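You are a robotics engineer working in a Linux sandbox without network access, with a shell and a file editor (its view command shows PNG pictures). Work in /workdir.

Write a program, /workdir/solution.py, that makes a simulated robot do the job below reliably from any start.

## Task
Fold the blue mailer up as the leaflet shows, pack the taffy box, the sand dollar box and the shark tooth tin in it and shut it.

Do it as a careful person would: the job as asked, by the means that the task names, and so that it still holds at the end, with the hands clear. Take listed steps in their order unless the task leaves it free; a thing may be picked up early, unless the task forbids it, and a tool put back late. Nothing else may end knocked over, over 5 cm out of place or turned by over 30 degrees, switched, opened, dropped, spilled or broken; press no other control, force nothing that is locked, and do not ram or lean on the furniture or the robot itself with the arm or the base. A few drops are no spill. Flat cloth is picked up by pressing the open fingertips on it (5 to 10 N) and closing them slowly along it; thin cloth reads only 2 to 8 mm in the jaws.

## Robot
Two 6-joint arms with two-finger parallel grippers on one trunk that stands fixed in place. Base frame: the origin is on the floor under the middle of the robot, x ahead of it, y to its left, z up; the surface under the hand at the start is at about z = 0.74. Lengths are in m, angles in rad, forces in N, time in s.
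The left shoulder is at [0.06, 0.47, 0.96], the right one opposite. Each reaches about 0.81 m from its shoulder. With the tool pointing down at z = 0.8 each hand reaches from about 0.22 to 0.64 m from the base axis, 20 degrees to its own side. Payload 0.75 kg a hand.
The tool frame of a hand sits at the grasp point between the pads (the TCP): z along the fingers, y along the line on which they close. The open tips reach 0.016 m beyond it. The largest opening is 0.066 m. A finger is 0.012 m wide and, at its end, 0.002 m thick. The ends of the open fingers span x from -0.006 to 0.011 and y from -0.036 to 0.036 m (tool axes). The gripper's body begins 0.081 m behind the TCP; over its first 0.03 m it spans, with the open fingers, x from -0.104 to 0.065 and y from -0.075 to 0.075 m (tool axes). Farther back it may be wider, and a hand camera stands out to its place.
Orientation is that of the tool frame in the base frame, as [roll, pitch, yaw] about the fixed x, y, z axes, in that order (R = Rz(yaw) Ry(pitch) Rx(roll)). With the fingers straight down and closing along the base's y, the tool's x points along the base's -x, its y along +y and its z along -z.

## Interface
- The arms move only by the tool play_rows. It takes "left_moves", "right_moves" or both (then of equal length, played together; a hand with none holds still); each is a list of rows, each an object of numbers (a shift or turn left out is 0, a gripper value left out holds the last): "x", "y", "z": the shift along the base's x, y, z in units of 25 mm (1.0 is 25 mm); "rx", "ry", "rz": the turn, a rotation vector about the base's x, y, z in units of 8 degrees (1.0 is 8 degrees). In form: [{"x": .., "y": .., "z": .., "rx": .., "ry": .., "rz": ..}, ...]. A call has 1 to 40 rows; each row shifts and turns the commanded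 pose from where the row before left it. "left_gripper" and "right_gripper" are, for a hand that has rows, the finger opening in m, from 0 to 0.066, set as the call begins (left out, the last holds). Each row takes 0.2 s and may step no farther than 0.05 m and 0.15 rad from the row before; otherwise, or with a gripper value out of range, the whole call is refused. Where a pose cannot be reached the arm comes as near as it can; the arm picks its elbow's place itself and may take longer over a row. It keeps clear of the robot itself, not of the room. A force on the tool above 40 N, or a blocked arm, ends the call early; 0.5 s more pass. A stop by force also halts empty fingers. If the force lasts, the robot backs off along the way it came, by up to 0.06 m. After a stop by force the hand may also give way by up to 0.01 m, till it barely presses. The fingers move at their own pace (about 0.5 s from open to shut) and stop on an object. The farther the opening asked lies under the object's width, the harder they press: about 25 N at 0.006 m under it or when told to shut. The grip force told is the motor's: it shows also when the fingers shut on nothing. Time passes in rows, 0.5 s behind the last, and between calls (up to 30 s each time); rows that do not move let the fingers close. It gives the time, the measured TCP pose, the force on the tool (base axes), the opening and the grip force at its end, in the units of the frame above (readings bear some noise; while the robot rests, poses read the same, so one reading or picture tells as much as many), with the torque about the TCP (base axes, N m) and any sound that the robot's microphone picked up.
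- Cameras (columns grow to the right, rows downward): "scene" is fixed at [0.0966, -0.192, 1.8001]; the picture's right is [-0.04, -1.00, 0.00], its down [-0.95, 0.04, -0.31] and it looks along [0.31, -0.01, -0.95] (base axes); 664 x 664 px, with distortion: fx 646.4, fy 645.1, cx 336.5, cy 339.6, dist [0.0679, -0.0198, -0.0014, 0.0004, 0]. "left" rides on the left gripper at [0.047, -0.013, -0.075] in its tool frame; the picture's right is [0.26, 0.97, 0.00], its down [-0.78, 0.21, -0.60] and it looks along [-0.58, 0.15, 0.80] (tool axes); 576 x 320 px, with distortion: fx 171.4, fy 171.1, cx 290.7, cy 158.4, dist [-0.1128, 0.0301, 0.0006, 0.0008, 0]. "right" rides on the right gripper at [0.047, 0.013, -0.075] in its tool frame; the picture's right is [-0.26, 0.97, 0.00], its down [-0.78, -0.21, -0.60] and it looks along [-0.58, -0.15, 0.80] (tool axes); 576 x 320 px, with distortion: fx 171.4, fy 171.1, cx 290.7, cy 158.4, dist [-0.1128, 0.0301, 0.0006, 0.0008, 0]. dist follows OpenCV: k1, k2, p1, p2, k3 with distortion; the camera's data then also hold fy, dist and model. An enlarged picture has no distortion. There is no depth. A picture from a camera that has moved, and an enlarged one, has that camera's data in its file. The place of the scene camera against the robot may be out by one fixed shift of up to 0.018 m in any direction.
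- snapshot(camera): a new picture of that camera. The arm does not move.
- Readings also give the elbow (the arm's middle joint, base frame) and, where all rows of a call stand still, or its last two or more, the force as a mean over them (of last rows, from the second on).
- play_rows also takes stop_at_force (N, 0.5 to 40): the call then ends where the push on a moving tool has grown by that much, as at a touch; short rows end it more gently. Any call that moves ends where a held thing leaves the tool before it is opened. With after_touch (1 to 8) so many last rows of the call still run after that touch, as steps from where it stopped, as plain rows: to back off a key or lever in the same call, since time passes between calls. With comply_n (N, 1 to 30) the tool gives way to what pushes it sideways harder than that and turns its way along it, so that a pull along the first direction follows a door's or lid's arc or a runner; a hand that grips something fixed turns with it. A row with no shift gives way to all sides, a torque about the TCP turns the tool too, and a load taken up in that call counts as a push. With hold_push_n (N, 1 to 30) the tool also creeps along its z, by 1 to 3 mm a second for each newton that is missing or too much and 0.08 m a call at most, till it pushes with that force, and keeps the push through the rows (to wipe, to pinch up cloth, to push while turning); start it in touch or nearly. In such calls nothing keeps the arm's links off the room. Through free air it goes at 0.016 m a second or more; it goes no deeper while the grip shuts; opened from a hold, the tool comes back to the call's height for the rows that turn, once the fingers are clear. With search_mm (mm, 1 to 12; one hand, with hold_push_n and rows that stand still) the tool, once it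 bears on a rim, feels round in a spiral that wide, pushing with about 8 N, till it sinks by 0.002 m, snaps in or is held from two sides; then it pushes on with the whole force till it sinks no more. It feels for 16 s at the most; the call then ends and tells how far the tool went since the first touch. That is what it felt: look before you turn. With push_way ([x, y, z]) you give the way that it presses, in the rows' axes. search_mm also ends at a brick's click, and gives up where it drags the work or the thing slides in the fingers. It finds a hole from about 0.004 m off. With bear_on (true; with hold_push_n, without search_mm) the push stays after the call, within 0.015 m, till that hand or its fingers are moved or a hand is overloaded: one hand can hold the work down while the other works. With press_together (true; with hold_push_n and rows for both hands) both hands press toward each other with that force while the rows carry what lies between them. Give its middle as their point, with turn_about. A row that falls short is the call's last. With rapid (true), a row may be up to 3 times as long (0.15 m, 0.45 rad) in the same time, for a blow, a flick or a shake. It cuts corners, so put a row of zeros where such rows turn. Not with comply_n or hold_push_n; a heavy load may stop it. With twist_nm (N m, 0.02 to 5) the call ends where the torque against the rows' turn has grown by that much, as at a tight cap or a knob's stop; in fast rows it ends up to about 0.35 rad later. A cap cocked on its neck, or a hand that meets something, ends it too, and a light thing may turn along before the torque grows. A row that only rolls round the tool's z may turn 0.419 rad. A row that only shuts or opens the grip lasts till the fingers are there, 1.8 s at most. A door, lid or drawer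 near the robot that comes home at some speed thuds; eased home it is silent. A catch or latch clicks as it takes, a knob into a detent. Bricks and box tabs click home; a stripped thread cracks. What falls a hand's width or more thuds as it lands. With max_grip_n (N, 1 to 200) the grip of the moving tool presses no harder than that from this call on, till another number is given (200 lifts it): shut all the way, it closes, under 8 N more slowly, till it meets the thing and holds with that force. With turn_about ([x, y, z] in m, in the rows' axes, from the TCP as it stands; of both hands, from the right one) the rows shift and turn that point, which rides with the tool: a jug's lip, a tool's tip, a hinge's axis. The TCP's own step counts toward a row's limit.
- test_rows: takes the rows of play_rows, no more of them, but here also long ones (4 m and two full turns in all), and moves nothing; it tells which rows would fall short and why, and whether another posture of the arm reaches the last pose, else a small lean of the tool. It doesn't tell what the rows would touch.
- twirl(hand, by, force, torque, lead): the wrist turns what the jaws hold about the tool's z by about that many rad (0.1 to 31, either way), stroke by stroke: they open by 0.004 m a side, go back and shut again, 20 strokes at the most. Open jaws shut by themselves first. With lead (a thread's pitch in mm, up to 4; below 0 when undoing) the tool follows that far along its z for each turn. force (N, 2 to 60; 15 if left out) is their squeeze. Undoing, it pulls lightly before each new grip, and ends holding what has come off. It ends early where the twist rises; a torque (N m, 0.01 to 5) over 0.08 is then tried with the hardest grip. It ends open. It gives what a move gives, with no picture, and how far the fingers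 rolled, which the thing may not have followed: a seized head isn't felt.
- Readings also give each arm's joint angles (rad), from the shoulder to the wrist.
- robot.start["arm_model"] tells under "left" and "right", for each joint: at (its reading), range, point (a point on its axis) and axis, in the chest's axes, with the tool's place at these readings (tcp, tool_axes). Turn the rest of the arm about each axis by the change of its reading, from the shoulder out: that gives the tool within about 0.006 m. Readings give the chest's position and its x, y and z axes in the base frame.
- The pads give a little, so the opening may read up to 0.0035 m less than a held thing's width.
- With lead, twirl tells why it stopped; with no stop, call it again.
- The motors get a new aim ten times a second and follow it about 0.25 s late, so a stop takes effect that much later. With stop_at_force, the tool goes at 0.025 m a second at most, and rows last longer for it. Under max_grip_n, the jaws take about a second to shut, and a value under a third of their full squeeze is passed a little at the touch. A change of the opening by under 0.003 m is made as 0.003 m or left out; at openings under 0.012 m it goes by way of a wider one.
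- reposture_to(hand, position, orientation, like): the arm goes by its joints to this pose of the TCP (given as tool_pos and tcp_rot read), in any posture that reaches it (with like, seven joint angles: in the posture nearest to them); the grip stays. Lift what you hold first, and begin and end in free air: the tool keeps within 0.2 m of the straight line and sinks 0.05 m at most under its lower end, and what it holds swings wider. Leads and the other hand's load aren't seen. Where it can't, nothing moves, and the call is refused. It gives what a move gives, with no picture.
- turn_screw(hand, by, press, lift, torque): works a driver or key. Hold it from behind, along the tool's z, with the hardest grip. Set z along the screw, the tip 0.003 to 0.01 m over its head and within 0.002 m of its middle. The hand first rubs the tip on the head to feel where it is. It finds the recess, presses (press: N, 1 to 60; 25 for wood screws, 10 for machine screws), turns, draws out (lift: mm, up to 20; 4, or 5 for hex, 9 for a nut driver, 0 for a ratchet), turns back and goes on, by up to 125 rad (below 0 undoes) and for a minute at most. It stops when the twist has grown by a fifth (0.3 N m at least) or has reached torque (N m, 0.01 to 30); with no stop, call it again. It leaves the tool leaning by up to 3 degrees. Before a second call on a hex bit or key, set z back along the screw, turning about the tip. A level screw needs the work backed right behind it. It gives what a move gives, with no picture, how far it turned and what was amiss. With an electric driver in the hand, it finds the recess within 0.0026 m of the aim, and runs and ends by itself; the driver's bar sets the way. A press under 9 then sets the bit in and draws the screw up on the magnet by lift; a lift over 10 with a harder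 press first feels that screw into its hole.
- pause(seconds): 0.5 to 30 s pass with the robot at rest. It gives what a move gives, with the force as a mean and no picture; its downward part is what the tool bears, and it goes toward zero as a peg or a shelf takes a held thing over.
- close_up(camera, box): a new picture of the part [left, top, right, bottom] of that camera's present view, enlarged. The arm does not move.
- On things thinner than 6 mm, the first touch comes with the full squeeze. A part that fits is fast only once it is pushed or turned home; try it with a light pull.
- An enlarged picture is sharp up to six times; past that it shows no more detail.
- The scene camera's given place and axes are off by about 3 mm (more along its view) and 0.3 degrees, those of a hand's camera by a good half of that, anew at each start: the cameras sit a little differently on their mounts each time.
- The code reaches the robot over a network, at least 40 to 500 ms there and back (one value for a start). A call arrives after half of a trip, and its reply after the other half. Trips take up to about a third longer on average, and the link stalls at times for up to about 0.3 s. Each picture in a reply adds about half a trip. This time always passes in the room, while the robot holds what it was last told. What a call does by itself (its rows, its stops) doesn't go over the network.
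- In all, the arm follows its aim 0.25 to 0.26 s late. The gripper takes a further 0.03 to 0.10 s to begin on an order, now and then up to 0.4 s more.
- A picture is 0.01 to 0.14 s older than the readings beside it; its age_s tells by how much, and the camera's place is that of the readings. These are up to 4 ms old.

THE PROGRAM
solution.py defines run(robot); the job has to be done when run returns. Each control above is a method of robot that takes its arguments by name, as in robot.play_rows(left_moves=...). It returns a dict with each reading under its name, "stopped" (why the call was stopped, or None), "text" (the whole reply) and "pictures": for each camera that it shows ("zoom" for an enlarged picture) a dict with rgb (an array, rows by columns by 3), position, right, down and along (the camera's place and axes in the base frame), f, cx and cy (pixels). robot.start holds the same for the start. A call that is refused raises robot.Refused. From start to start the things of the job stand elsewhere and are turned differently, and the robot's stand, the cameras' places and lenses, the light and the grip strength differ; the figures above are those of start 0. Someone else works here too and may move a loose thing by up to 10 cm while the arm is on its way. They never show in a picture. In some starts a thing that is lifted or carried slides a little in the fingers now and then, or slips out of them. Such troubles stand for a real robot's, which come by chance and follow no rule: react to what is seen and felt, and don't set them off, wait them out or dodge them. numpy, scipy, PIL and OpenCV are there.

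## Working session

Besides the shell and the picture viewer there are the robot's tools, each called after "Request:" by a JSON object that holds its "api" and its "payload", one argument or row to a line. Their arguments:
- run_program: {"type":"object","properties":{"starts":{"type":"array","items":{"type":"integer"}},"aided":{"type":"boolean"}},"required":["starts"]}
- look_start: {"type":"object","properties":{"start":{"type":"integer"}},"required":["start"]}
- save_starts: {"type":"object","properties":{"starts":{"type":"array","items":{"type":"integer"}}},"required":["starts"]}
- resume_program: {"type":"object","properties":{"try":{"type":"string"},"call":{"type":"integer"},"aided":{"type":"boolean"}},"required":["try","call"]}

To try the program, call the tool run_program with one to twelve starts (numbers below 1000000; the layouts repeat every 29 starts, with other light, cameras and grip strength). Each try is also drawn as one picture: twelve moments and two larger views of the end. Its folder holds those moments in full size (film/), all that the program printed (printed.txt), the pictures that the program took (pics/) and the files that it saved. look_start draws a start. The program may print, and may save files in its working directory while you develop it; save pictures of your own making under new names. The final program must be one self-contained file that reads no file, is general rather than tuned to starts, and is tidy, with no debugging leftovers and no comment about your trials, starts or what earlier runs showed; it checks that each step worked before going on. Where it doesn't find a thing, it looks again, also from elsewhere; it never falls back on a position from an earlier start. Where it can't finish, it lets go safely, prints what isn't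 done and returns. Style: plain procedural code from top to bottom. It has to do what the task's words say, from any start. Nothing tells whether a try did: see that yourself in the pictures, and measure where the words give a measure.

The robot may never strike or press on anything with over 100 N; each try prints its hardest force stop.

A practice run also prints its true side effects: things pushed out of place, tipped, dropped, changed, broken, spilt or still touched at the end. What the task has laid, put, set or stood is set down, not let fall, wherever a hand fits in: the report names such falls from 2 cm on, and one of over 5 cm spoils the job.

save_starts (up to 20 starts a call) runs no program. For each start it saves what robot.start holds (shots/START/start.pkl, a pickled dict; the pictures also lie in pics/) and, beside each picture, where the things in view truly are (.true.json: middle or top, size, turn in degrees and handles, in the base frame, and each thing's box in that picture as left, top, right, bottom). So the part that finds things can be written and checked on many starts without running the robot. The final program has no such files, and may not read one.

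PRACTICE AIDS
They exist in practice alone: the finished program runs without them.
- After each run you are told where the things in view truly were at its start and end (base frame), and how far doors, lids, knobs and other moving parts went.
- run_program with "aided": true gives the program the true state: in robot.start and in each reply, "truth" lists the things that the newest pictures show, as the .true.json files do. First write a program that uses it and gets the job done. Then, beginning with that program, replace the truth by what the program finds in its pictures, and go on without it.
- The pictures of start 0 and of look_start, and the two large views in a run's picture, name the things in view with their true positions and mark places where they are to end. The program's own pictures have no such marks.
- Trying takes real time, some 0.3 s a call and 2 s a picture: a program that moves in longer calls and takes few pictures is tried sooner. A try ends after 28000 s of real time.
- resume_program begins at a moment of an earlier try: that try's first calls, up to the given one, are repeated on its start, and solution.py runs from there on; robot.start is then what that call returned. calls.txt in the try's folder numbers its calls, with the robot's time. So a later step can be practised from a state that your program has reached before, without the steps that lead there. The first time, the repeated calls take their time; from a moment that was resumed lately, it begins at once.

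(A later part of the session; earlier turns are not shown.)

```bash
cd /workdir && ls && cat mk V L && cat core.py
```

```text
L
V
__pycache__
a1.py
a2.py
a3.py
act.py
core.py
dev.py
dry.py
e1.py
e10.py
e11.py
e12.py
e13.py
e14.py
e15.py
e16.py
e17.py
e18.py
e19.py
e2.py
e20.py
e21.py
e3.py
e4.py
e5.py
e6.py
e7.py
e8.py
e9.py
find.py
fit0.py
fold.py
geo.py
items.py
kin.py
lay.py
lib0.py
lid.py
m0.png
m1.png
mk
mont.py
old
pics
rect.png
rect.py
runs
see.py
shots
solution.py
start.py
start0
t1.py
t10.py
t2.py
t3.py
t4.py
t5.py
t6.py
t7.py
t8.py
t9.py
#!/bin/bash
cd /workdir; cat "$@" > solution.py; python3 -m py_compile solution.py
#!/bin/bash
cd /workdir; D=$(./L); cat $D/log.txt | tail -${3:-200}; grep -A12 Traceback $D/printed.txt | tail -8; ls $D/z*.png >/dev/null 2>&1 && python3 mont.py ${1:-3} ${2:-400} $D/z*.png
#!/bin/bash
ls -d /workdir/runs/* | sort -V | tail -${1:-1} | head -1
import cv2
import numpy as np
from scipy.ndimage import map_coordinates
from scipy.spatial import ConvexHull
from scipy.spatial.transform import Rotation

S = {}
SIDE = {"left": 1, "right": -1}
OTHER = {"left": "right", "right": "left"}
TABLE = 0.74
OPEN = 0.066
UP = np.array([0, 0, 1.0])
DOWN = np.diag([-1.0, 1.0, -1.0])
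UPPER, BEND = np.hypot(0.0596, 0.3), np.arctan2(0.0596, 0.3)
LINKS = np.array([[0, 0, 0], [0.0596, 0, 0.3], [0, 0, 0.2], [0, 0, 0.1], [0, 0, 0.105], [0, 0, 0.095]])
STIFFNESS = np.array([90.0, 265, 227, 40, 80, 30])
NO_PUSH = np.zeros(3)


class Upset(Exception):
    """A step has gone wrong and may be tried again."""


class GiveUp(Exception):
    """A step can't be done."""


def rot(v):
    return cv2.Rodrigues(np.array(v, float))[0]


def rotvec(R):
    return Rotation.from_matrix(R).as_rotvec()


def about(axis, degrees):
    return rot(np.eye(3)["xyz".index(axis)] * np.radians(degrees))


def unit(v):
    return np.array(v, float) / np.linalg.norm(v)


def aim(z, x):
    """Tool axes with the fingers along z and the camera's side toward x."""
    z = unit(z)
    x = unit(np.array(x, float) - z * np.dot(x, z))
    return np.array([x, np.cross(z, x), z]).T


def shoulder(hand):
    return np.array([0.06, 0.47 * SIDE[hand], 0.96])


def links(hand, q):
    """Places of the joints and of the TCP, and the tool's axes."""
    points, R = [shoulder(hand)], np.eye(3)
    for axis, angle, link in zip((2, 1, 1, 2, 1, 2), q, LINKS):
        R = R @ rot(np.eye(3)[axis] * angle)
        points.append(points[-1] + R @ link)
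    return np.array(points), R


def forward(hand, q):
    points, R = links(hand, q)
    return points[-1], R


def inverse(hand, p, R, near=None):
    wrist = p - 0.2 * R[:, 2] - shoulder(hand)
    d = min(np.linalg.norm(wrist), UPPER + 0.2999)
    q1 = np.arctan2(wrist[1], wrist[0])
    lean = np.arctan2(np.hypot(wrist[0], wrist[1]), wrist[2])
    q2 = lean - np.arccos((UPPER ** 2 + d * d - 0.09) / (2 * UPPER * d)) - BEND
    q3 = lean + np.arccos((0.09 + d * d - UPPER ** 2) / (0.6 * d)) - q2
    M = (rot([0, 0, q1]) @ rot([0, q2 + q3, 0])).T @ R
    q = np.array([q1, q2, q3, np.arctan2(M[1, 2], M[0, 2]), np.arccos(np.clip(M[2, 2], -1, 1)),
                  np.arctan2(M[2, 1], -M[2, 0])])
    if near is None:
        return q
    both = [q, q + [0, 0, 0, np.pi, -2 * q[4], np.pi]]
    for c in both:
        c[[3, 5]] = near[[3, 5]] + (c[[3, 5]] - near[[3, 5]] + np.pi) % (2 * np.pi) - np.pi
    return min(both, key=lambda c: np.abs(c - near).sum())


def true_pose(hand, q, error=None):
    """Where the tool truly is at these joint readings; error: joint offsets, base shift and turn."""
    e = S["error"][hand] if error is None else error
    p, R = forward(hand, q + e[:6])
    Q = rot(e[9:12])
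    return shoulder(hand) + e[6:9] + Q @ (p - shoulder(hand)), Q @ R


def joints_for(hand, p, R, near=None):
    e = S["error"][hand]
    Q = rot(e[9:12]).T
    return inverse(hand, shoulder(hand) + Q @ (p - shoulder(hand) - e[6:9]), Q @ R, near) - e[:6]


def read_pose(hand):
    reply = S["reply"]
    return np.array(reply[hand + "_tool_pos"]), Rotation.from_euler("xyz", reply[hand + "_tcp_rot"]).as_matrix()


def read_joints(hand):
    q = np.array(S["reply"][hand + "_joint angles"])[[0, 1, 3, 4, 5, 6]]
    q[[0, 3, 5]] *= -SIDE[hand]
    return inverse(hand, *read_pose(hand), near=q)


def where(hand):
    return true_pose(hand, read_joints(hand))


def lag(hand, q, way):
    """How far the joints rest from their command: sag, and friction against the way they last moved."""
    points = links(hand, q)[0]
    reach = np.linalg.norm(points[4, :2] - points[0, :2])
    load = 0.45 + 1.45 * reach
    sag = np.array([0, 0.94 * load, 0.38, 0, 0, 0])
    friction = np.array([0.10, 0.70 * load, 0.42, 0.18, 0.22, 0.16])
    return np.radians(sag - friction * way)


def give(hand, q, push):
    """How far the soft joints have to be commanded beyond q for the fingertips to push with that force."""
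    points, R = links(hand, q)
    across = [-np.sin(q[0]), np.cos(q[0]), 0]
    forearm = unit(points[4] - points[3])
    axes = np.array([[0, 0, 1], across, across, forearm, R @ [np.sin(q[5]), np.cos(q[5]), 0], R[:, 2]])
    return np.cross(axes, points[-1] + 0.016 * R[:, 2] - points[:-1]) @ push / STIFFNESS


def between(a, b, t):
    """A way point is a place, axes and, if given, the force that the fingertips exert there."""
    a, b = (*a, NO_PUSH), (*b, NO_PUSH)
    return a[0] + t * (b[0] - a[0]), rot(t * rotvec(b[1] @ a[1].T)) @ a[1], a[2] + t * (b[2] - a[2])


def rows_for(paths, step, turn):
    """Rows that take the hands' true poses through their way points, and the state after each row."""
    rows = {hand: [] for hand in paths}
    states = {hand: [] for hand in paths}
    now = {hand: S["arm"][hand] for hand in paths}
    for i in range(max(len(path) for path in paths.values())):
        ends = {hand: (now[hand]["goal"], path[min(i, len(path) - 1)]) for hand, path in paths.items()}
        n = max(max(np.linalg.norm(b[0] - a[0]) / step, np.linalg.norm(rotvec(b[1] @ a[1].T)) / turn)
                for a, b in ends.values())
        n = max(1, int(np.ceil(n - 1e-6)))
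        for k in range(1, n + 1):
            for hand, (a, b) in ends.items():
                old, goal = now[hand], between(a, b, k / n)
                q = joints_for(hand, *goal[:2], near=old["q"])
                q = q + give(hand, q, goal[2])
                ahead = q - old["trail"]
                way = np.clip(old["way"] + 0.75 * ahead / np.radians(0.12), -1, 1)
                command = forward(hand, q - lag(hand, q, way))
                shift, spin = command[0] - old["command"][0], rotvec(command[1] @ old["command"][1].T)
                over = max(1, np.linalg.norm(shift) / 0.0495, np.linalg.norm(spin) / 0.148)
                shift, spin = shift / over, spin / over
                command = (old["command"][0] + shift, rot(spin) @ old["command"][1])
                now[hand] = {"goal": goal, "q": q, "trail": q - 0.25 * ahead, "way": way, "command": command}
                states[hand].append(now[hand])
                values = np.r_[shift / 0.025, np.degrees(spin) / 8]
                rows[hand].append(dict(zip(("x", "y", "z", "rx", "ry", "rz"), map(float, values))))
    return rows, states


def order(control, **args):
    S["reply"] = getattr(S["robot"], control)(**args)
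    S["heard"] += [line for line in S["reply"]["text"].splitlines() if line.startswith("heard")]
    return S["reply"]


def move(paths, step=0.03, turn=0.11, grip=None, **options):
    """Play way points (true poses in the base frame)."""
    rows, states = rows_for(paths, step, turn)
    count = len(next(iter(rows.values())))
    for first in range(0, count, 40):
        args = {hand + "_moves": rows[hand][first:first + 40] for hand in paths}
        args.update({hand + "_gripper": float(width) for hand, width in (grip or {}).items()})
        reply = order("play_rows", **args, **options)
        if reply["stopped"] or any("out of reach" in key for key in reply):
            for hand in SIDE if reply["stopped"] else paths:
                rest_here(hand, read_pose(hand))
                S["adrift"].add(hand)
            if reply["stopped"]:
                raise Upset(reply["stopped"])
            return
        for hand in paths:
            state = states[hand][first:first + 40][-1]
            S["arm"][hand] = dict(state, trail=state["q"])


def rest_here(hand, command):
    q = read_joints(hand)
    S["arm"][hand] = {"goal": where(hand), "q": q, "trail": q, "way": np.zeros(6), "command": command}


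def trim(*hands):
    """In free air: let the next move start from where the joints have come to rest."""
    for hand in hands:
        S["arm"][hand] = dict(S["arm"][hand], trail=read_joints(hand))


def swing(hand, p, R):
    """Go by the joints, which also makes the commanded pose known."""
    q = joints_for(hand, p, R)
    p, R = forward(hand, q)
    like = q * [-SIDE[hand], 1, 1, -SIDE[hand], 1, -SIDE[hand]]
    order("reposture_to", hand=hand, position=p.tolist(), like=np.insert(like, 2, 0).tolist(),
          orientation=Rotation.from_matrix(R).as_euler("xyz").tolist())
    rest_here(hand, read_pose(hand) if S["reply"]["stopped"] else (p, R))
    S["adrift"].discard(hand)
```

```bash
cd /workdir && cat act.py && cat dev.py
```

```text
SHUT_TIP = (3, 0, 15)


def at(point, R, tip=SHUT_TIP, push=(0, 0, 0)):
    """Way point with the tool's point tip at a point of the mailer's frame (both mm); R and push in its axes."""
    centre, M = S["box"]
    return centre + M @ (np.array(point, float) - R @ tip) / 1000, M @ R, M @ np.array(push, float)


def local(p):
    return S["box"][1].T @ (p - S["box"][0]) * 1000


def tip_at(hand, tip=SHUT_TIP):
    p, R = where(hand)
    return local(p + R @ tip / 1000)


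def heading(azimuth, elevation):
    a, e = np.radians([azimuth, elevation])
    return np.array([np.cos(a) * np.cos(e), np.sin(a) * np.cos(e), -np.sin(e)])


def chisel(azimuth, elevation, side):
    """Fingers one behind the other; the camera is on their left (side 1) or right (side -1)."""
    return aim(heading(azimuth, elevation), side * heading(azimuth + 90, 0))


def rear_tip(side, width):
    return 3, -side * (500 * width + 0.5), 15


def glide(goals, grip=None):
    """Go through free air, by the joints, without sinking under the straight line."""
    for hand in S["adrift"] & set(goals):
        swing(hand, *raised(where(hand), 0.03))
    paths = {}
    spans = {hand: (S["arm"][hand]["q"], joints_for(hand, *goal[:2])) for hand, goal in goals.items()}
    n = 2 + int(max(np.abs(b - a).max() for a, b in spans.values()) / 0.11)
    for hand, (a, b) in spans.items():
        poses = [true_pose(hand, a + (b - a) * t) for t in np.linspace(0, 1, n + 1)]
        line = np.linspace(poses[0][0][2], poses[-1][0][2], n + 1)
        paths[hand] = [(p + UP * max(0, z - p[2]), R) for (p, R), z in zip(poses, line)][1:]
    return move(paths, step=0.045, turn=0.14, grip=grip)


def raised(pose, height):
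    return pose[0] + UP * height, pose[1]


def rise(hand, height=0.07, back=0.0):
    p, R = where(hand)
    if len(S["arm"][hand]["goal"]) > 2 and np.any(S["arm"][hand]["goal"][2]):
        move({hand: [(p + UP * 0.002, R)]})
    trim(hand)
    move({hand: [(p + UP * height - R[:, 2] * back, R)]})


def hold(hand, point, R, force, height=0.07):
    """Press on the mailer with the shut fingers."""
    pose = at(point, R)
    glide({hand: raised(pose, height)}, grip={hand: 0})
    move({hand: [raised(pose, 0.008)]})
    trim(hand)
    move({hand: [pose] + [at(point, R, push=-UP * force * k) for k in (0.15, 0.4, 0.7, 1)]}, step=0.004)


def arc(hinge, out, radius, degrees):
    a = np.radians(degrees)
    return np.array([*hinge, 1.5]) + radius * (np.cos(a) * np.array([*out, 0]) + np.sin(a) * UP)


def wait(seconds):
    order("pause", seconds=seconds)


def on_flap(hinge, out, degrees, radius, R, tip=SHUT_TIP, force=0, inward=0, gap=1.5):
    """Way point with the fingertip pushing on the outer face of a flap that stands at that angle."""
    a, o = np.radians(degrees), np.array([*out, 0.0])
    along, across = np.cos(a) * o + np.sin(a) * UP, np.cos(a) * UP - np.sin(a) * o
    return at(arc(hinge, out, radius, degrees) - gap * across, R, tip, force * across - inward * along)


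def jaws(hand, width, force=200):
    return order("play_rows", **{hand + "_moves": [{}], hand + "_gripper": width}, max_grip_n=force)[hand + "_grip_width"]
import pickle, os
np.set_printoptions(precision=4,suppress=True,linewidth=200)
def log(*a):
    with open('log.txt','a') as f: print(*a,file=f)
class Counted:
    def __init__(s,r,n=0): s.r=r; s.n=n; s.start=r.start; s.Refused=r.Refused; s.last=None; s.T={x['name']:x for x in r.start.get('truth',[])}
    def __getattr__(s,k):
        f=getattr(s.r,k)
        def g(**kw):
            s.n+=1; r=f(**kw); s.last=r; s.T.update({x['name']:dict(x,n=s.n) for x in r.get('truth',[])})
            if r.get('stopped'): log('  STOP call',s.n,r['stopped'][:110])
            for line in r.get('text','').split('\n'):
                if any(w in line.lower() for w in ('sound','click','heard','thud','microph')): log('  TEXT',s.n,line[:140])
            for q in r:
                if 'out of reach' in q: log('  SHORT call',s.n,q[:5],r[q])
            return r
        return g
def ckpt(name):
    d={k:v for k,v in S.items() if k!='robot'}; d['n']=S['robot'].n
    pickle.dump(d,open('ck_%s.pkl'%name,'wb')); log('CKPT',name,d['n'])
def restore(robot,path):
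    d=pickle.load(open(path,'rb')); S.update(d); S['robot']=Counted(robot,d['n'])
    S.setdefault('adrift',set()); S.setdefault('heard',[])
    for h in SIDE: S['arm'][h].setdefault('trail',S['arm'][h]['q'])
def tdict(r): return {x['name']:x for x in r['truth']}
UV={'':(0,0),' right inner wall':(181.3,0),' left inner wall':(-181.3,0),' right wall top':(149.8,0),' left wall top':(-149.8,0),' right outer wall':(117.4,0),' left outer wall':(-117.4,0),' left front ear':(-107.3,-79.1),' right front ear':(107.3,-79.1),' left back ear':(-107.3,79.1),' right back ear':(107.3,79.1)}
def flat_truth(T):
    k=[n for n in UV if 'blue mailer'+n in T and T['blue mailer'+n]['centre'][2]<.7445 and abs(T['blue mailer'+n].get('now',0))<3]
    if len(k)<3: m=T['blue mailer']; return np.array([*m['centre'][:2],.74]),about('z',m['yaw'])
    A=np.array([UV[n] for n in k])/1000@[1,1j]; B=np.array([T['blue mailer'+n]['centre'][:2] for n in k])@[1,1j]
    a=np.angle(((B-B.mean())*np.conj(A-A.mean())).sum()); c=B.mean()-A.mean()*np.exp(1j*a)
    return np.array([c.real,c.imag,.74]),about('z',np.degrees(a))
SHORT={'front wall':'F','back wall':'B','lid':'Lid','tuck flap':'Tuck'}
for s_,n_ in (('l','left'),('r','right')):
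    for a_,b_ in (('front ear','FE'),('back ear','BE'),('outer wall','O'),('wall top','T'),('inner wall','I'),('lid wing','W')): SHORT[n_+' '+a_]=s_+b_
def zoom(name=None,size=.42,at=(0,.03,.03),keepbox=False):
    c=S['scene']; P=S['box'][0]+S['box'][1]@at; q=project(c,P); h=min(331,max(size/2*c['f']/np.linalg.norm(P-c['position']),20))
    q=np.clip(q,h,664-h)
    r=S['robot'].close_up(camera='scene',box=[int(q[0]-h),int(q[1]-h),int(q[0]+h),int(q[1]+h)])
    if name: S['k']=S.get('k',0)+1; cv2.imwrite('z%02d_%s.png'%(S['k'],name),r['pictures']['zoom']['rgb'][:,:,::-1])
    T=tdict(r); A={SHORT[n[12:]]:t['now'] for n,t in T.items() if 'now' in t and n[12:] in SHORT}; S['tang']=A; S['T']=T
    m=T.get('blue mailer'); s=''
    if m:
        d=S['box'][1].T@(np.array(m['centre'])-S['box'][0])*1000; y=(m['yaw']-np.degrees(rotvec(S['box'][1])[2])+180)%360-180
        s='box d(%.0f %.0f %.0f) yaw %.0f tilt %s'%(*d,y,m['tilt'])
    log(name,s,' '.join('%s=%.0f'%(k,v) for k,v in sorted(A.items()) if abs(v)>.5))
    return r
def local(p): return S['box'][1].T@(p-S['box'][0])*1000
def show(tag,h,tip=(0,0,.016)):
    p,R=where(h); g,Rg=S['arm'][h]['goal'][:2]; r=S['reply']
    log(' ',tag,h[0],'tip',local(p+R@tip).round(1),'goal',local(g+Rg@tip).round(1),'rot',np.degrees(rotvec(R@Rg.T)).round(1),'F',(S['box'][1].T@r[h+'_contact_force']).round(0),'w',r[h+'_grip_width'],angles())
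def hpic(h,name):
    p=hand_picture(h); S['k']=S.get('k',0)+1; cv2.imwrite('z%02d_%s.png'%(S['k'],name),p['rgb'][:,:,::-1]); return p
def jerr(h):
    a=S['arm'][h]; qc=inverse(h,*a['command'],near=a['q'])
    log('   jerr',h[0],np.degrees(read_joints(h)-qc).round(2),'way',a['way'].round(1),'q',np.degrees(a['q']).round(0))
def rebox():
    S['box']=flat_truth(S['T'])

def angles(r=None):
    T=tdict(r or S['reply']); A={SHORT[n[12:]]:t['now'] for n,t in T.items() if 'now' in t and n[12:] in SHORT}
    return ' '.join(('%s=%.0f' if abs(v)>10 else '%s=%.1f')%(k,v) for k,v in sorted(A.items()) if abs(v)>.9)
def show(tag,h,tip=(3,0,15)):
    tip=np.array(tip)/1000; p,R=where(h); g,Rg=S['arm'][h]['goal'][:2]; r=S['reply']
    log(' ',tag,h[0],'tip',local(p+R@tip).round(1),'goal',local(g+Rg@tip).round(0),'F',(S['box'][1].T@r[h+'_contact_force']).round(0),'w %.1f'%(r[h+'_grip_width']*1e3),boxoff(r),angles())
def boxoff(r):
    m=tdict(r).get('blue mailer')
    if not m: return ''
    d=local(np.array(m['centre'])); y=(m['yaw']-np.degrees(rotvec(S['box'][1])[2])+180)%360-180
    return 'box(%.0f %.0f %.0f y%.0f t%s)'%(*d,y,m['tilt'])
def truebox(flat=False):
    T=tdict(S['reply'])
    if flat and sum('blue mailer'+n in T for n in UV)>3: S['box']=flat_truth(T); return
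    m=T['blue mailer']; S['box']=(np.array([*m['centre'][:2],.74]),about('z',m['yaw']))
def peek(name=None,size=.42,at=(0,.03,.03)):
    r=zoom(name,size,at); S['reply']=dict(S['reply'],truth=r['truth'])
def state(tag,A=None):
    P={h:(*where(h),S['reply'][h+'_grip_width']) for h in SIDE}; log('   ',tag,judge(P,A))

def look():
    peek(None); truebox(True)
def fine(tag,h,n):
    T=tdict(S['reply']); A={SHORT[k[12:]]:t['now'] for k,t in T.items() if 'now' in t and k[12:] in SHORT}; r=S['reply']
    v=[A.get(n+k,np.nan) for k in ('O','T','I','FE','BE')]
    log(' ',tag,tip_at(h).round(1),'F',(S['box'][1].T@r[h+'_contact_force']).round(0),'w %.1f f %.0f'%(r[h+'_grip_width']*1e3,r[h+'_finger_force']),'O %.1f T %.1f I %.1f ears %.1f %.1f'%tuple(v),'sum %.1f'%sum(v[:3]),boxoff(r)); return v[1]
def slim(v): return {k:x for k,x in v.items() if k not in ('contrast','tone','card') and not (isinstance(x,np.ndarray) and x.dtype==np.float32)}
def keep(name,views,**more):
    S['k']=S.get('k',0)+1
    pickle.dump(dict(views=[slim(v) for v in views],box=S.get('box'),angles=dict(S['angles']),error=dict(S['error']),truth=dict(S['robot'].T),**more),open('v%02d_%s.pkl'%(S['k'],name),'wb'))
def offby():
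    T=S['robot'].T
    if 'blue mailer' not in T: return ''
    c,M=flat_truth(T); return 'off (%.1f %.1f) %.1f'%(*(local(c)[:2]),(yaw_of(M)-yaw_of(S['box'][1])+180)%360-180)
```

```bash
cd /workdir && cat see.py
```

```text
def mount(hand):
    """Nominal place and axes of a hand's camera in its tool frame."""
    s = SIDE[hand]
    axes = np.array([[0.2560 * s, 0.9667, 0], [-0.7762, 0.2055 * s, -0.5960], [-0.5761, 0.1528 * s, 0.8030]]).T
    return np.array([0.047, -0.0128 * s, -0.0758]), Rotation.from_matrix(axes).as_matrix()


def ramp(values, low, high):
    return np.clip((values - low) / (high - low), 0, 1)


def as_view(name, picture):
    """A picture with its camera's data and its maps of blue against the warm tone of the wood."""
    view = dict(picture, name=name, axes=np.array([picture["right"], picture["down"], picture["along"]]).T)
    red, _, blue = np.moveaxis(picture["rgb"].astype(np.float32), 2, 0)
    view["contrast"], view["tone"] = blue - red, (blue - red) / (blue + red + 30)
    view["card"] = ramp(view["tone"], 0.14, 0.24) - ramp(view["tone"], -0.06, -0.14)
    if name in SIDE:
        place, axes = mount(name)
        R = Rotation.from_matrix(view["axes"] @ axes.T).as_matrix()
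        view["q"] = inverse(name, view["position"] - R @ place, R, near=S["arm"][name]["q"])
    return view


def hand_view(hand):
    return as_view(hand, S["robot"].snapshot(camera=hand)["pictures"][hand])


def scene_view(centre, width):
    """An enlarged picture of the scene camera, about that wide at that place."""
    scene = S["scene"]
    size = np.array(scene["rgb"].shape[1::-1])
    half = min(size.min() / 2 - 1, width / 2 * scene["f"] / np.linalg.norm(centre - scene["position"]))
    middle = np.clip(project(scene, centre), half, size - half)
    box = [int(k) for k in np.r_[middle - half, middle + half]]
    return as_view("scene", S["robot"].close_up(camera="scene", box=box)["pictures"]["zoom"])


def corrected(view, error=None):
    """The view with its camera where the calibration puts it."""
    name = view["name"]
    e = S["error"][name] if error is None else error
    if name == "scene":
        return dict(view, position=view["position"] + e[:3], axes=rot(e[3:]) @ view["axes"])
    p, R = true_pose(name, view["q"], e)
    place, axes = mount(name)
    return dict(view, position=p + R @ (place + e[12:15]), axes=R @ rot(e[15:]) @ axes)


def project(view, points):
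    d = (points - view["position"]) @ view["axes"]
    z = np.maximum(d[..., 2], 0.35 * np.hypot(d[..., 0], d[..., 1]) + 1e-6)
    x, y = d[..., 0] / z, d[..., 1] / z
    k1, k2, p1, p2 = view.get("dist", np.zeros(4))[:4]
    r2 = x * x + y * y
    k = 1 + k1 * r2 + k2 * r2 * r2
    x, y = x * k + 2 * p1 * x * y + p2 * (r2 + 2 * x * x), y * k + p1 * (r2 + 2 * y * y) + 2 * p2 * x * y
    return np.stack([view["f"] * x + view["cx"], view.get("fy", view["f"]) * y + view["cy"]], -1)


def lookup(image, pixels):
    return map_coordinates(image, [pixels[..., 1], pixels[..., 0]], order=1)


def grid(*ranges):
    return np.stack(np.meshgrid(*ranges, indexing="ij"), -1).reshape(-1, len(ranges))


def around(middle, reach, step):
    return middle + step * np.arange(-round(reach / step), round(reach / step) + 1)


def best_place(views, marks, places, yaws):
    """Score, place and yaw at which a thing's marks (a map's name, points on the thing, weights) are all seen best."""
    best = (-np.inf,)
    places = np.c_[places, np.full(len(places), TABLE)]
    for yaw in yaws:
        spots = [(key, places[:, None] + points @ about("z", yaw).T, weights) for key, points, weights in marks]
        seen = np.array([np.min([(lookup(view[key], project(view, points)) * weights).mean(1)
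                                 for key, points, weights in spots], 0) for view in views])
        score = (seen * np.abs(seen)).sum(0)
        top = (score > score.max() - 0.01) & (np.abs(places - places[score.argmax()]).max(1) < 0.03)
        best = max(best, (score.max(), places[top].mean(0), yaw), key=lambda found: found[0])
    return best


def square(centre, reach, step):
    return grid(around(centre[0], reach, step), around(centre[1], reach, step))


def draw_blank():
    """The mailer's panels: the panel each hangs on, the way out from its crease, that crease, its outline (mm)."""
    both = lambda half: half + [(-u, v) for u, v in half]
    panels = {"floor": (None, (0, 1), 0, both([(88.3, -51.5), (88.3, 51.5)])),
              "front": ("floor", (0, -1), 51.5, both([(84.8, -109.5), (84.8, -51.5)])),
              "back": ("floor", (0, 1), 51.5, both([(84.8, 51.5), (84.8, 109.5)])),
              "lid": ("back", (0, 1), 109.5, both([(77, 109.5), (77, 209.1)])),
              "tuck": ("lid", (0, 1), 209.1, both([(72.3, 209.1), (72.3, 239), (70.5, 246.5), (65.7, 254),
                                                   (58, 258.8), (50, 260.3)]))}
    ear = np.array([(84.8, 54.7), (128, 54.7), (131.8, 58.8), (131.8, 91.2), (107, 105.8), (84.8, 107.3)])
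    wing = [(77, 112), (92.5, 116.5), (101.5, 123), (109, 131), (119.5, 145), (125.6, 154.5), (125.6, 185), (77, 202.8)]
    for side in SIDE:
        for name, parent, outline in (
                ("front ear", "front", ear * (1, -1)), ("back ear", "back", ear), ("wing", "lid", wing),
                ("outer wall", "floor", [(88.3, -53), (88.3, 53), (146.3, 53), (146.3, -53)]),
                ("wall top", side + " outer wall", [(146.3, -49.3), (146.3, 49.3), (153.1, 49), (153.1, -49)]),
                ("inner wall", side + " wall top", [(153.1, -49), (153.1, 49), (208.8, 45.5), (208.8, -45.5)])):
            panels[side + " " + name] = (parent, (-SIDE[side], 0), outline[0][0], np.array(outline) * (-SIDE[side], 1))
    return {name: (parent, np.array([*out, 0.0]), crease / 1000, ConvexHull(np.array(outline) / 1000))
            for name, (parent, out, crease, outline) in panels.items()}


PANELS = draw_blank()


def within(hull, points):
    return (points[:, :2] @ hull.equations[:, :2].T + hull.equations[:, 2]).max(1) <= 0


def sample_blank():
    """Points along the panels' edges (panel, point, way out, is a crease) and over their faces (panel, point)."""
    edges, faces = [], []
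    spots = grid(around(0, 0.21, 0.01), around(0.075, 0.19, 0.01), [0])
    for k, (_, _, _, hull) in enumerate(PANELS.values()):
        faces += [(k, spot) for spot in spots[within(hull, spots)]]
        for (a, b), line in zip(hull.points[hull.simplices], hull.equations):
            count = int(np.linalg.norm(b - a) / 0.006)
            edges += [(k, np.r_[a + (b - a) * (i + 0.5) / count, 0], np.r_[line[:2], 0]) for i in range(count)]
    panel, point, out = map(np.array, zip(*edges))
    crease = np.any([within(hull, point + 0.0005 * out) for *_, hull in PANELS.values()], 0)
    return (panel, point, out, crease), tuple(map(np.array, zip(*faces)))


EDGES, FACES = sample_blank()


def panel_poses(box, angles):
    """Axes and origin of every panel's middle plane."""
    poses = {None: (box[1], box[0] + 0.0015 * UP)}
    for name, (parent, out, crease, _) in PANELS.items():
        R, origin = poses[parent]
        Q = R @ rot(np.radians(angles.get(name, 0)) * np.array([out[1], -out[0], 0]))
        poses[name] = Q, origin + (R - Q) @ out * crease
    return tuple(map(np.array, zip(*list(poses.values())[1:])))


def turned(poses, panel, vectors):
    return np.einsum("nij,nj->ni", poses[0][panel], vectors)


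def placed(poses, panel, points):
    return turned(poses, panel, points) + poses[1][panel]


def covered(poses, eye, rays, without=()):
    """Which rays from the eye meet the mailer."""
    hit = np.zeros(len(rays), bool)
    for R, origin, (name, (*_, hull)) in zip(*poses, PANELS.items()):
        if name not in without:
            start, way = (eye - origin) @ R, rays @ R
            far = -start[2] / (way[:, 2] + 1e-12)
            hit |= (far > 0) & within(hull, start + far[:, None] * way)
    return hit


def match_outline(view, poses, reach):
    """Pair the model's outline against the table with the edges seen within reach (m) of it."""
    panel, point, out, crease = EDGES
    spot, outward, normal = placed(poses, panel, point), turned(poses, panel, out), poses[0][panel][:, :, 2]
    ray = spot - view["position"]
    aside = np.cross(np.cross(outward, normal), ray)
    aside *= (np.sign((aside * outward).sum(1)) / (np.linalg.norm(aside, axis=1) + 1e-12))[:, None]
    skin = 0.0015 * np.where(crease[:, None], aside, -np.sign((ray * normal).sum(1))[:, None] * normal)
    free = ~covered(poses, view["position"], ray + 0.004 * aside)
    panel, spot, aside, along = panel[free], (spot + skin)[free], aside[free], np.cross(outward, normal)[free]
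    pixel = project(view, spot)
    across = (project(view, spot + 0.001 * along) - pixel)[:, ::-1] * (1, -1)
    across /= np.linalg.norm(across, axis=1, keepdims=True) + 1e-12
    per_mm = ((project(view, spot + 0.001 * aside) - pixel) * across).sum(1)
    across, per_mm = across * np.sign(per_mm)[:, None], np.abs(per_mm) + 1e-3
    steps = around(0, 4 + min(45, np.max(per_mm, initial=0) * reach * 1000 + 1), 0.5)
    line = pixel[:, None] + steps[:, None] * across[:, None]
    contrast, card = lookup(view["contrast"], line), lookup(view["card"], line)
    drop = contrast[:, 4:-8] - contrast[:, 8:-4]
    near = np.abs(steps[6:-6]) <= per_mm[:, None] * reach * 1000 + 0.5
    good = (card[:, :-12] > 0.5) & (card[:, 12:] < -0.5) & near & (drop > 10)
    good[:, 1:-1] &= (drop[:, 1:-1] >= drop[:, :-2]) & (drop[:, 1:-1] > drop[:, 2:])
    good[:, [0, -1]] = False
    seen = good.any(1)
    k = (drop * good).argmax(1)[seen]
    a, b, c = (drop[seen, k + i] for i in (-1, 0, 1))
    offset = steps[6:-6][k] + 0.25 * (a - c) / (a - 2 * b + c)
    panel, across = panel[seen], across[seen]
    point = np.einsum("nji,nj->ni", poses[0][panel], spot[seen] - poses[1][panel])
    return panel, point, pixel[seen] + offset[:, None] * across, across / (0.5 * per_mm[seen, None] + 0.4)


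def settle(model, spread, reaches):
    """Adjust a model (numbers -> views and panel poses) till its outline lies on the edges seen."""
    def misses(x):
        views, poses = model(x * spread)
        return np.concatenate([((project(view, placed(poses, panel, point)) - pixel) * scale).sum(1)
                               for view, (panel, point, pixel, scale) in zip(views, matches)])

    x = np.zeros(len(spread))
    for reach in reaches:
        views, poses = model(x * spread)
        matches = [match_outline(view, poses, reach) for view in views]
        miss = misses(x)
        slope = np.array([misses(x + d) - miss for d in 0.01 * np.eye(len(x))]) * 100
        weighted = 0.25 * slope / (1 + (miss / (reach * 300)) ** 2)
        step = -np.linalg.solve(weighted @ slope.T + np.eye(len(x)), weighted @ miss + x)
        x = x + step
    return x * spread, np.abs(miss + step @ slope), matches


def shifted(box, x):
    return box[0] + (x[0], x[1], 0), about("z", x[2]) @ box[1]


def yaw_of(R):
    return np.degrees(np.arctan2(R[1, 0], R[0, 0]))


def search_mailer(views, centre, reach, yaws):
    """The pose near centre at which the mailer, folded as it is, lies on most blue."""
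    points = placed(panel_poses((np.zeros(3), np.eye(3)), S["angles"]), *FACES)[::3]
    for step, turn in ((0.025, 15), (0.008, 4)):
        _, centre, yaw = best_place(views, [("card", points, 1)], square(centre, reach, step), yaws)
        reach, yaws = step, around(yaw, 12, 4)
    return centre, about("z", yaw)


def calibrate(views, reaches):
    """Find the arms' and the cameras' errors, and the blank's pose, from views of the flat blank."""
    arm = np.r_[np.radians([0.5, 0.7, 0.7, 3, 3, 3]), [0.001] * 3, [0.0035] * 3, [0.002] * 3, [0.0035] * 3]
    spread = np.r_[arm, arm, [0.01] * 3, [0.005] * 3, 0.05, 0.05, 20]
    errors = lambda x: {"left": x[:18], "right": x[18:36], "scene": x[36:42]}
    model = lambda x: ([corrected(view, errors(x)[view["name"]]) for view in views],
                       panel_poses(shifted(S["box"], x[42:]), {}))
    x, miss, matches = settle(model, spread, reaches)
    S["error"], S["box"] = errors(x), shifted(S["box"], x[42:])
    return miss, matches


def scan_hinge(views, name, expected):
    """The hinge's angle at which its flap accounts best for the blue that the other panels leave over."""
    flap = [name]
    for other, (parent, *_) in PANELS.items():
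        flap += [other] * (parent in flap)
    panel, point = (part[np.isin(np.array(list(PANELS))[FACES[0]], flap)] for part in FACES)

    def score(angle):
        poses = panel_poses(S["box"], dict(S["angles"], **{name: angle}))
        spots, normals = placed(poses, panel, point), poses[0][panel][:, :, 2]
        total = -len(spots) * abs(angle - expected) / 600 - 3 * (spots[:, 2] < TABLE - 0.008).sum()
        for view in views:
            rays = spots - view["position"]
            facing = np.abs((rays * normals).sum(1)) / np.linalg.norm(rays, axis=1)
            total += (lookup(view["card"], project(view, spots)) * facing)[~covered(poses, view["position"], rays, flap)].sum()
        return total

    return max(expected + 6 * np.arange(round((-36 - expected) / 6), round((126 - expected) / 6)), key=score)


def fit_mailer(views, box, angles, changed, loose):
    """Fit the mailer's pose and hinges to the views; returns the share of it that then lies on wood."""
    S["box"], S["angles"] = box, dict(angles)
    for name in changed * min(2, len(changed)):
        S["angles"][name] = scan_hinge(views, name, angles[name])
    free = list(dict.fromkeys(changed + loose))
    bent = lambda x: dict(S["angles"], **{name: S["angles"].get(name, 0) + d for name, d in zip(free, x[3:])})
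    x, _, _ = settle(lambda x: (views, panel_poses(shifted(box, x), bent(x))), np.r_[0.015, 0.015, 8, [8] * len(free)],
                     (0.02, 0.015, 0.01, 0.006, 0.004, 0.003, 0.003))
    S["box"], S["angles"] = shifted(box, x), bent(x)
    spots = placed(panel_poses(S["box"], S["angles"]), *FACES)
    card = np.concatenate([lookup(view["card"], project(view, spots)) for view in views])
    return (1 + (card < -0.5).sum()) / (1 + (np.abs(card) > 0.5).sum())


def look(expected=None, loose=()):
    """Measure the mailer's pose, the hinges that are expected to have changed, and those that are loose."""
    wait(0.5)
    views = [hand_view(hand) for hand in SIDE] + [scene_view(S["box"][0] + S["box"][1] @ (0, 0.05, 0.05), 0.55)]
    keep('look', views, expected=expected, loose=loose)  #dev
    views = [corrected(view) for view in views]
    box, angles, changed = S["box"], dict(S["angles"], **(expected or {})), list(expected or {})
    fits = [(fit_mailer(views, box, angles, changed, list(loose)), S["box"], S["angles"])]
    if fits[0][0] > 0.05:
        S["angles"] = angles
        moved = search_mailer(views, box[0], 0.15, around(yaw_of(box[1]), 60, 15))
        fits.append((fit_mailer(views, moved, angles, changed, list(loose)), S["box"], S["angles"]))
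    misfit, S["box"], S["angles"] = min(fits, key=lambda fit: fit[0])
    report(box, [f[0] for f in fits], changed + list(loose))  #dev
    return misfit
```

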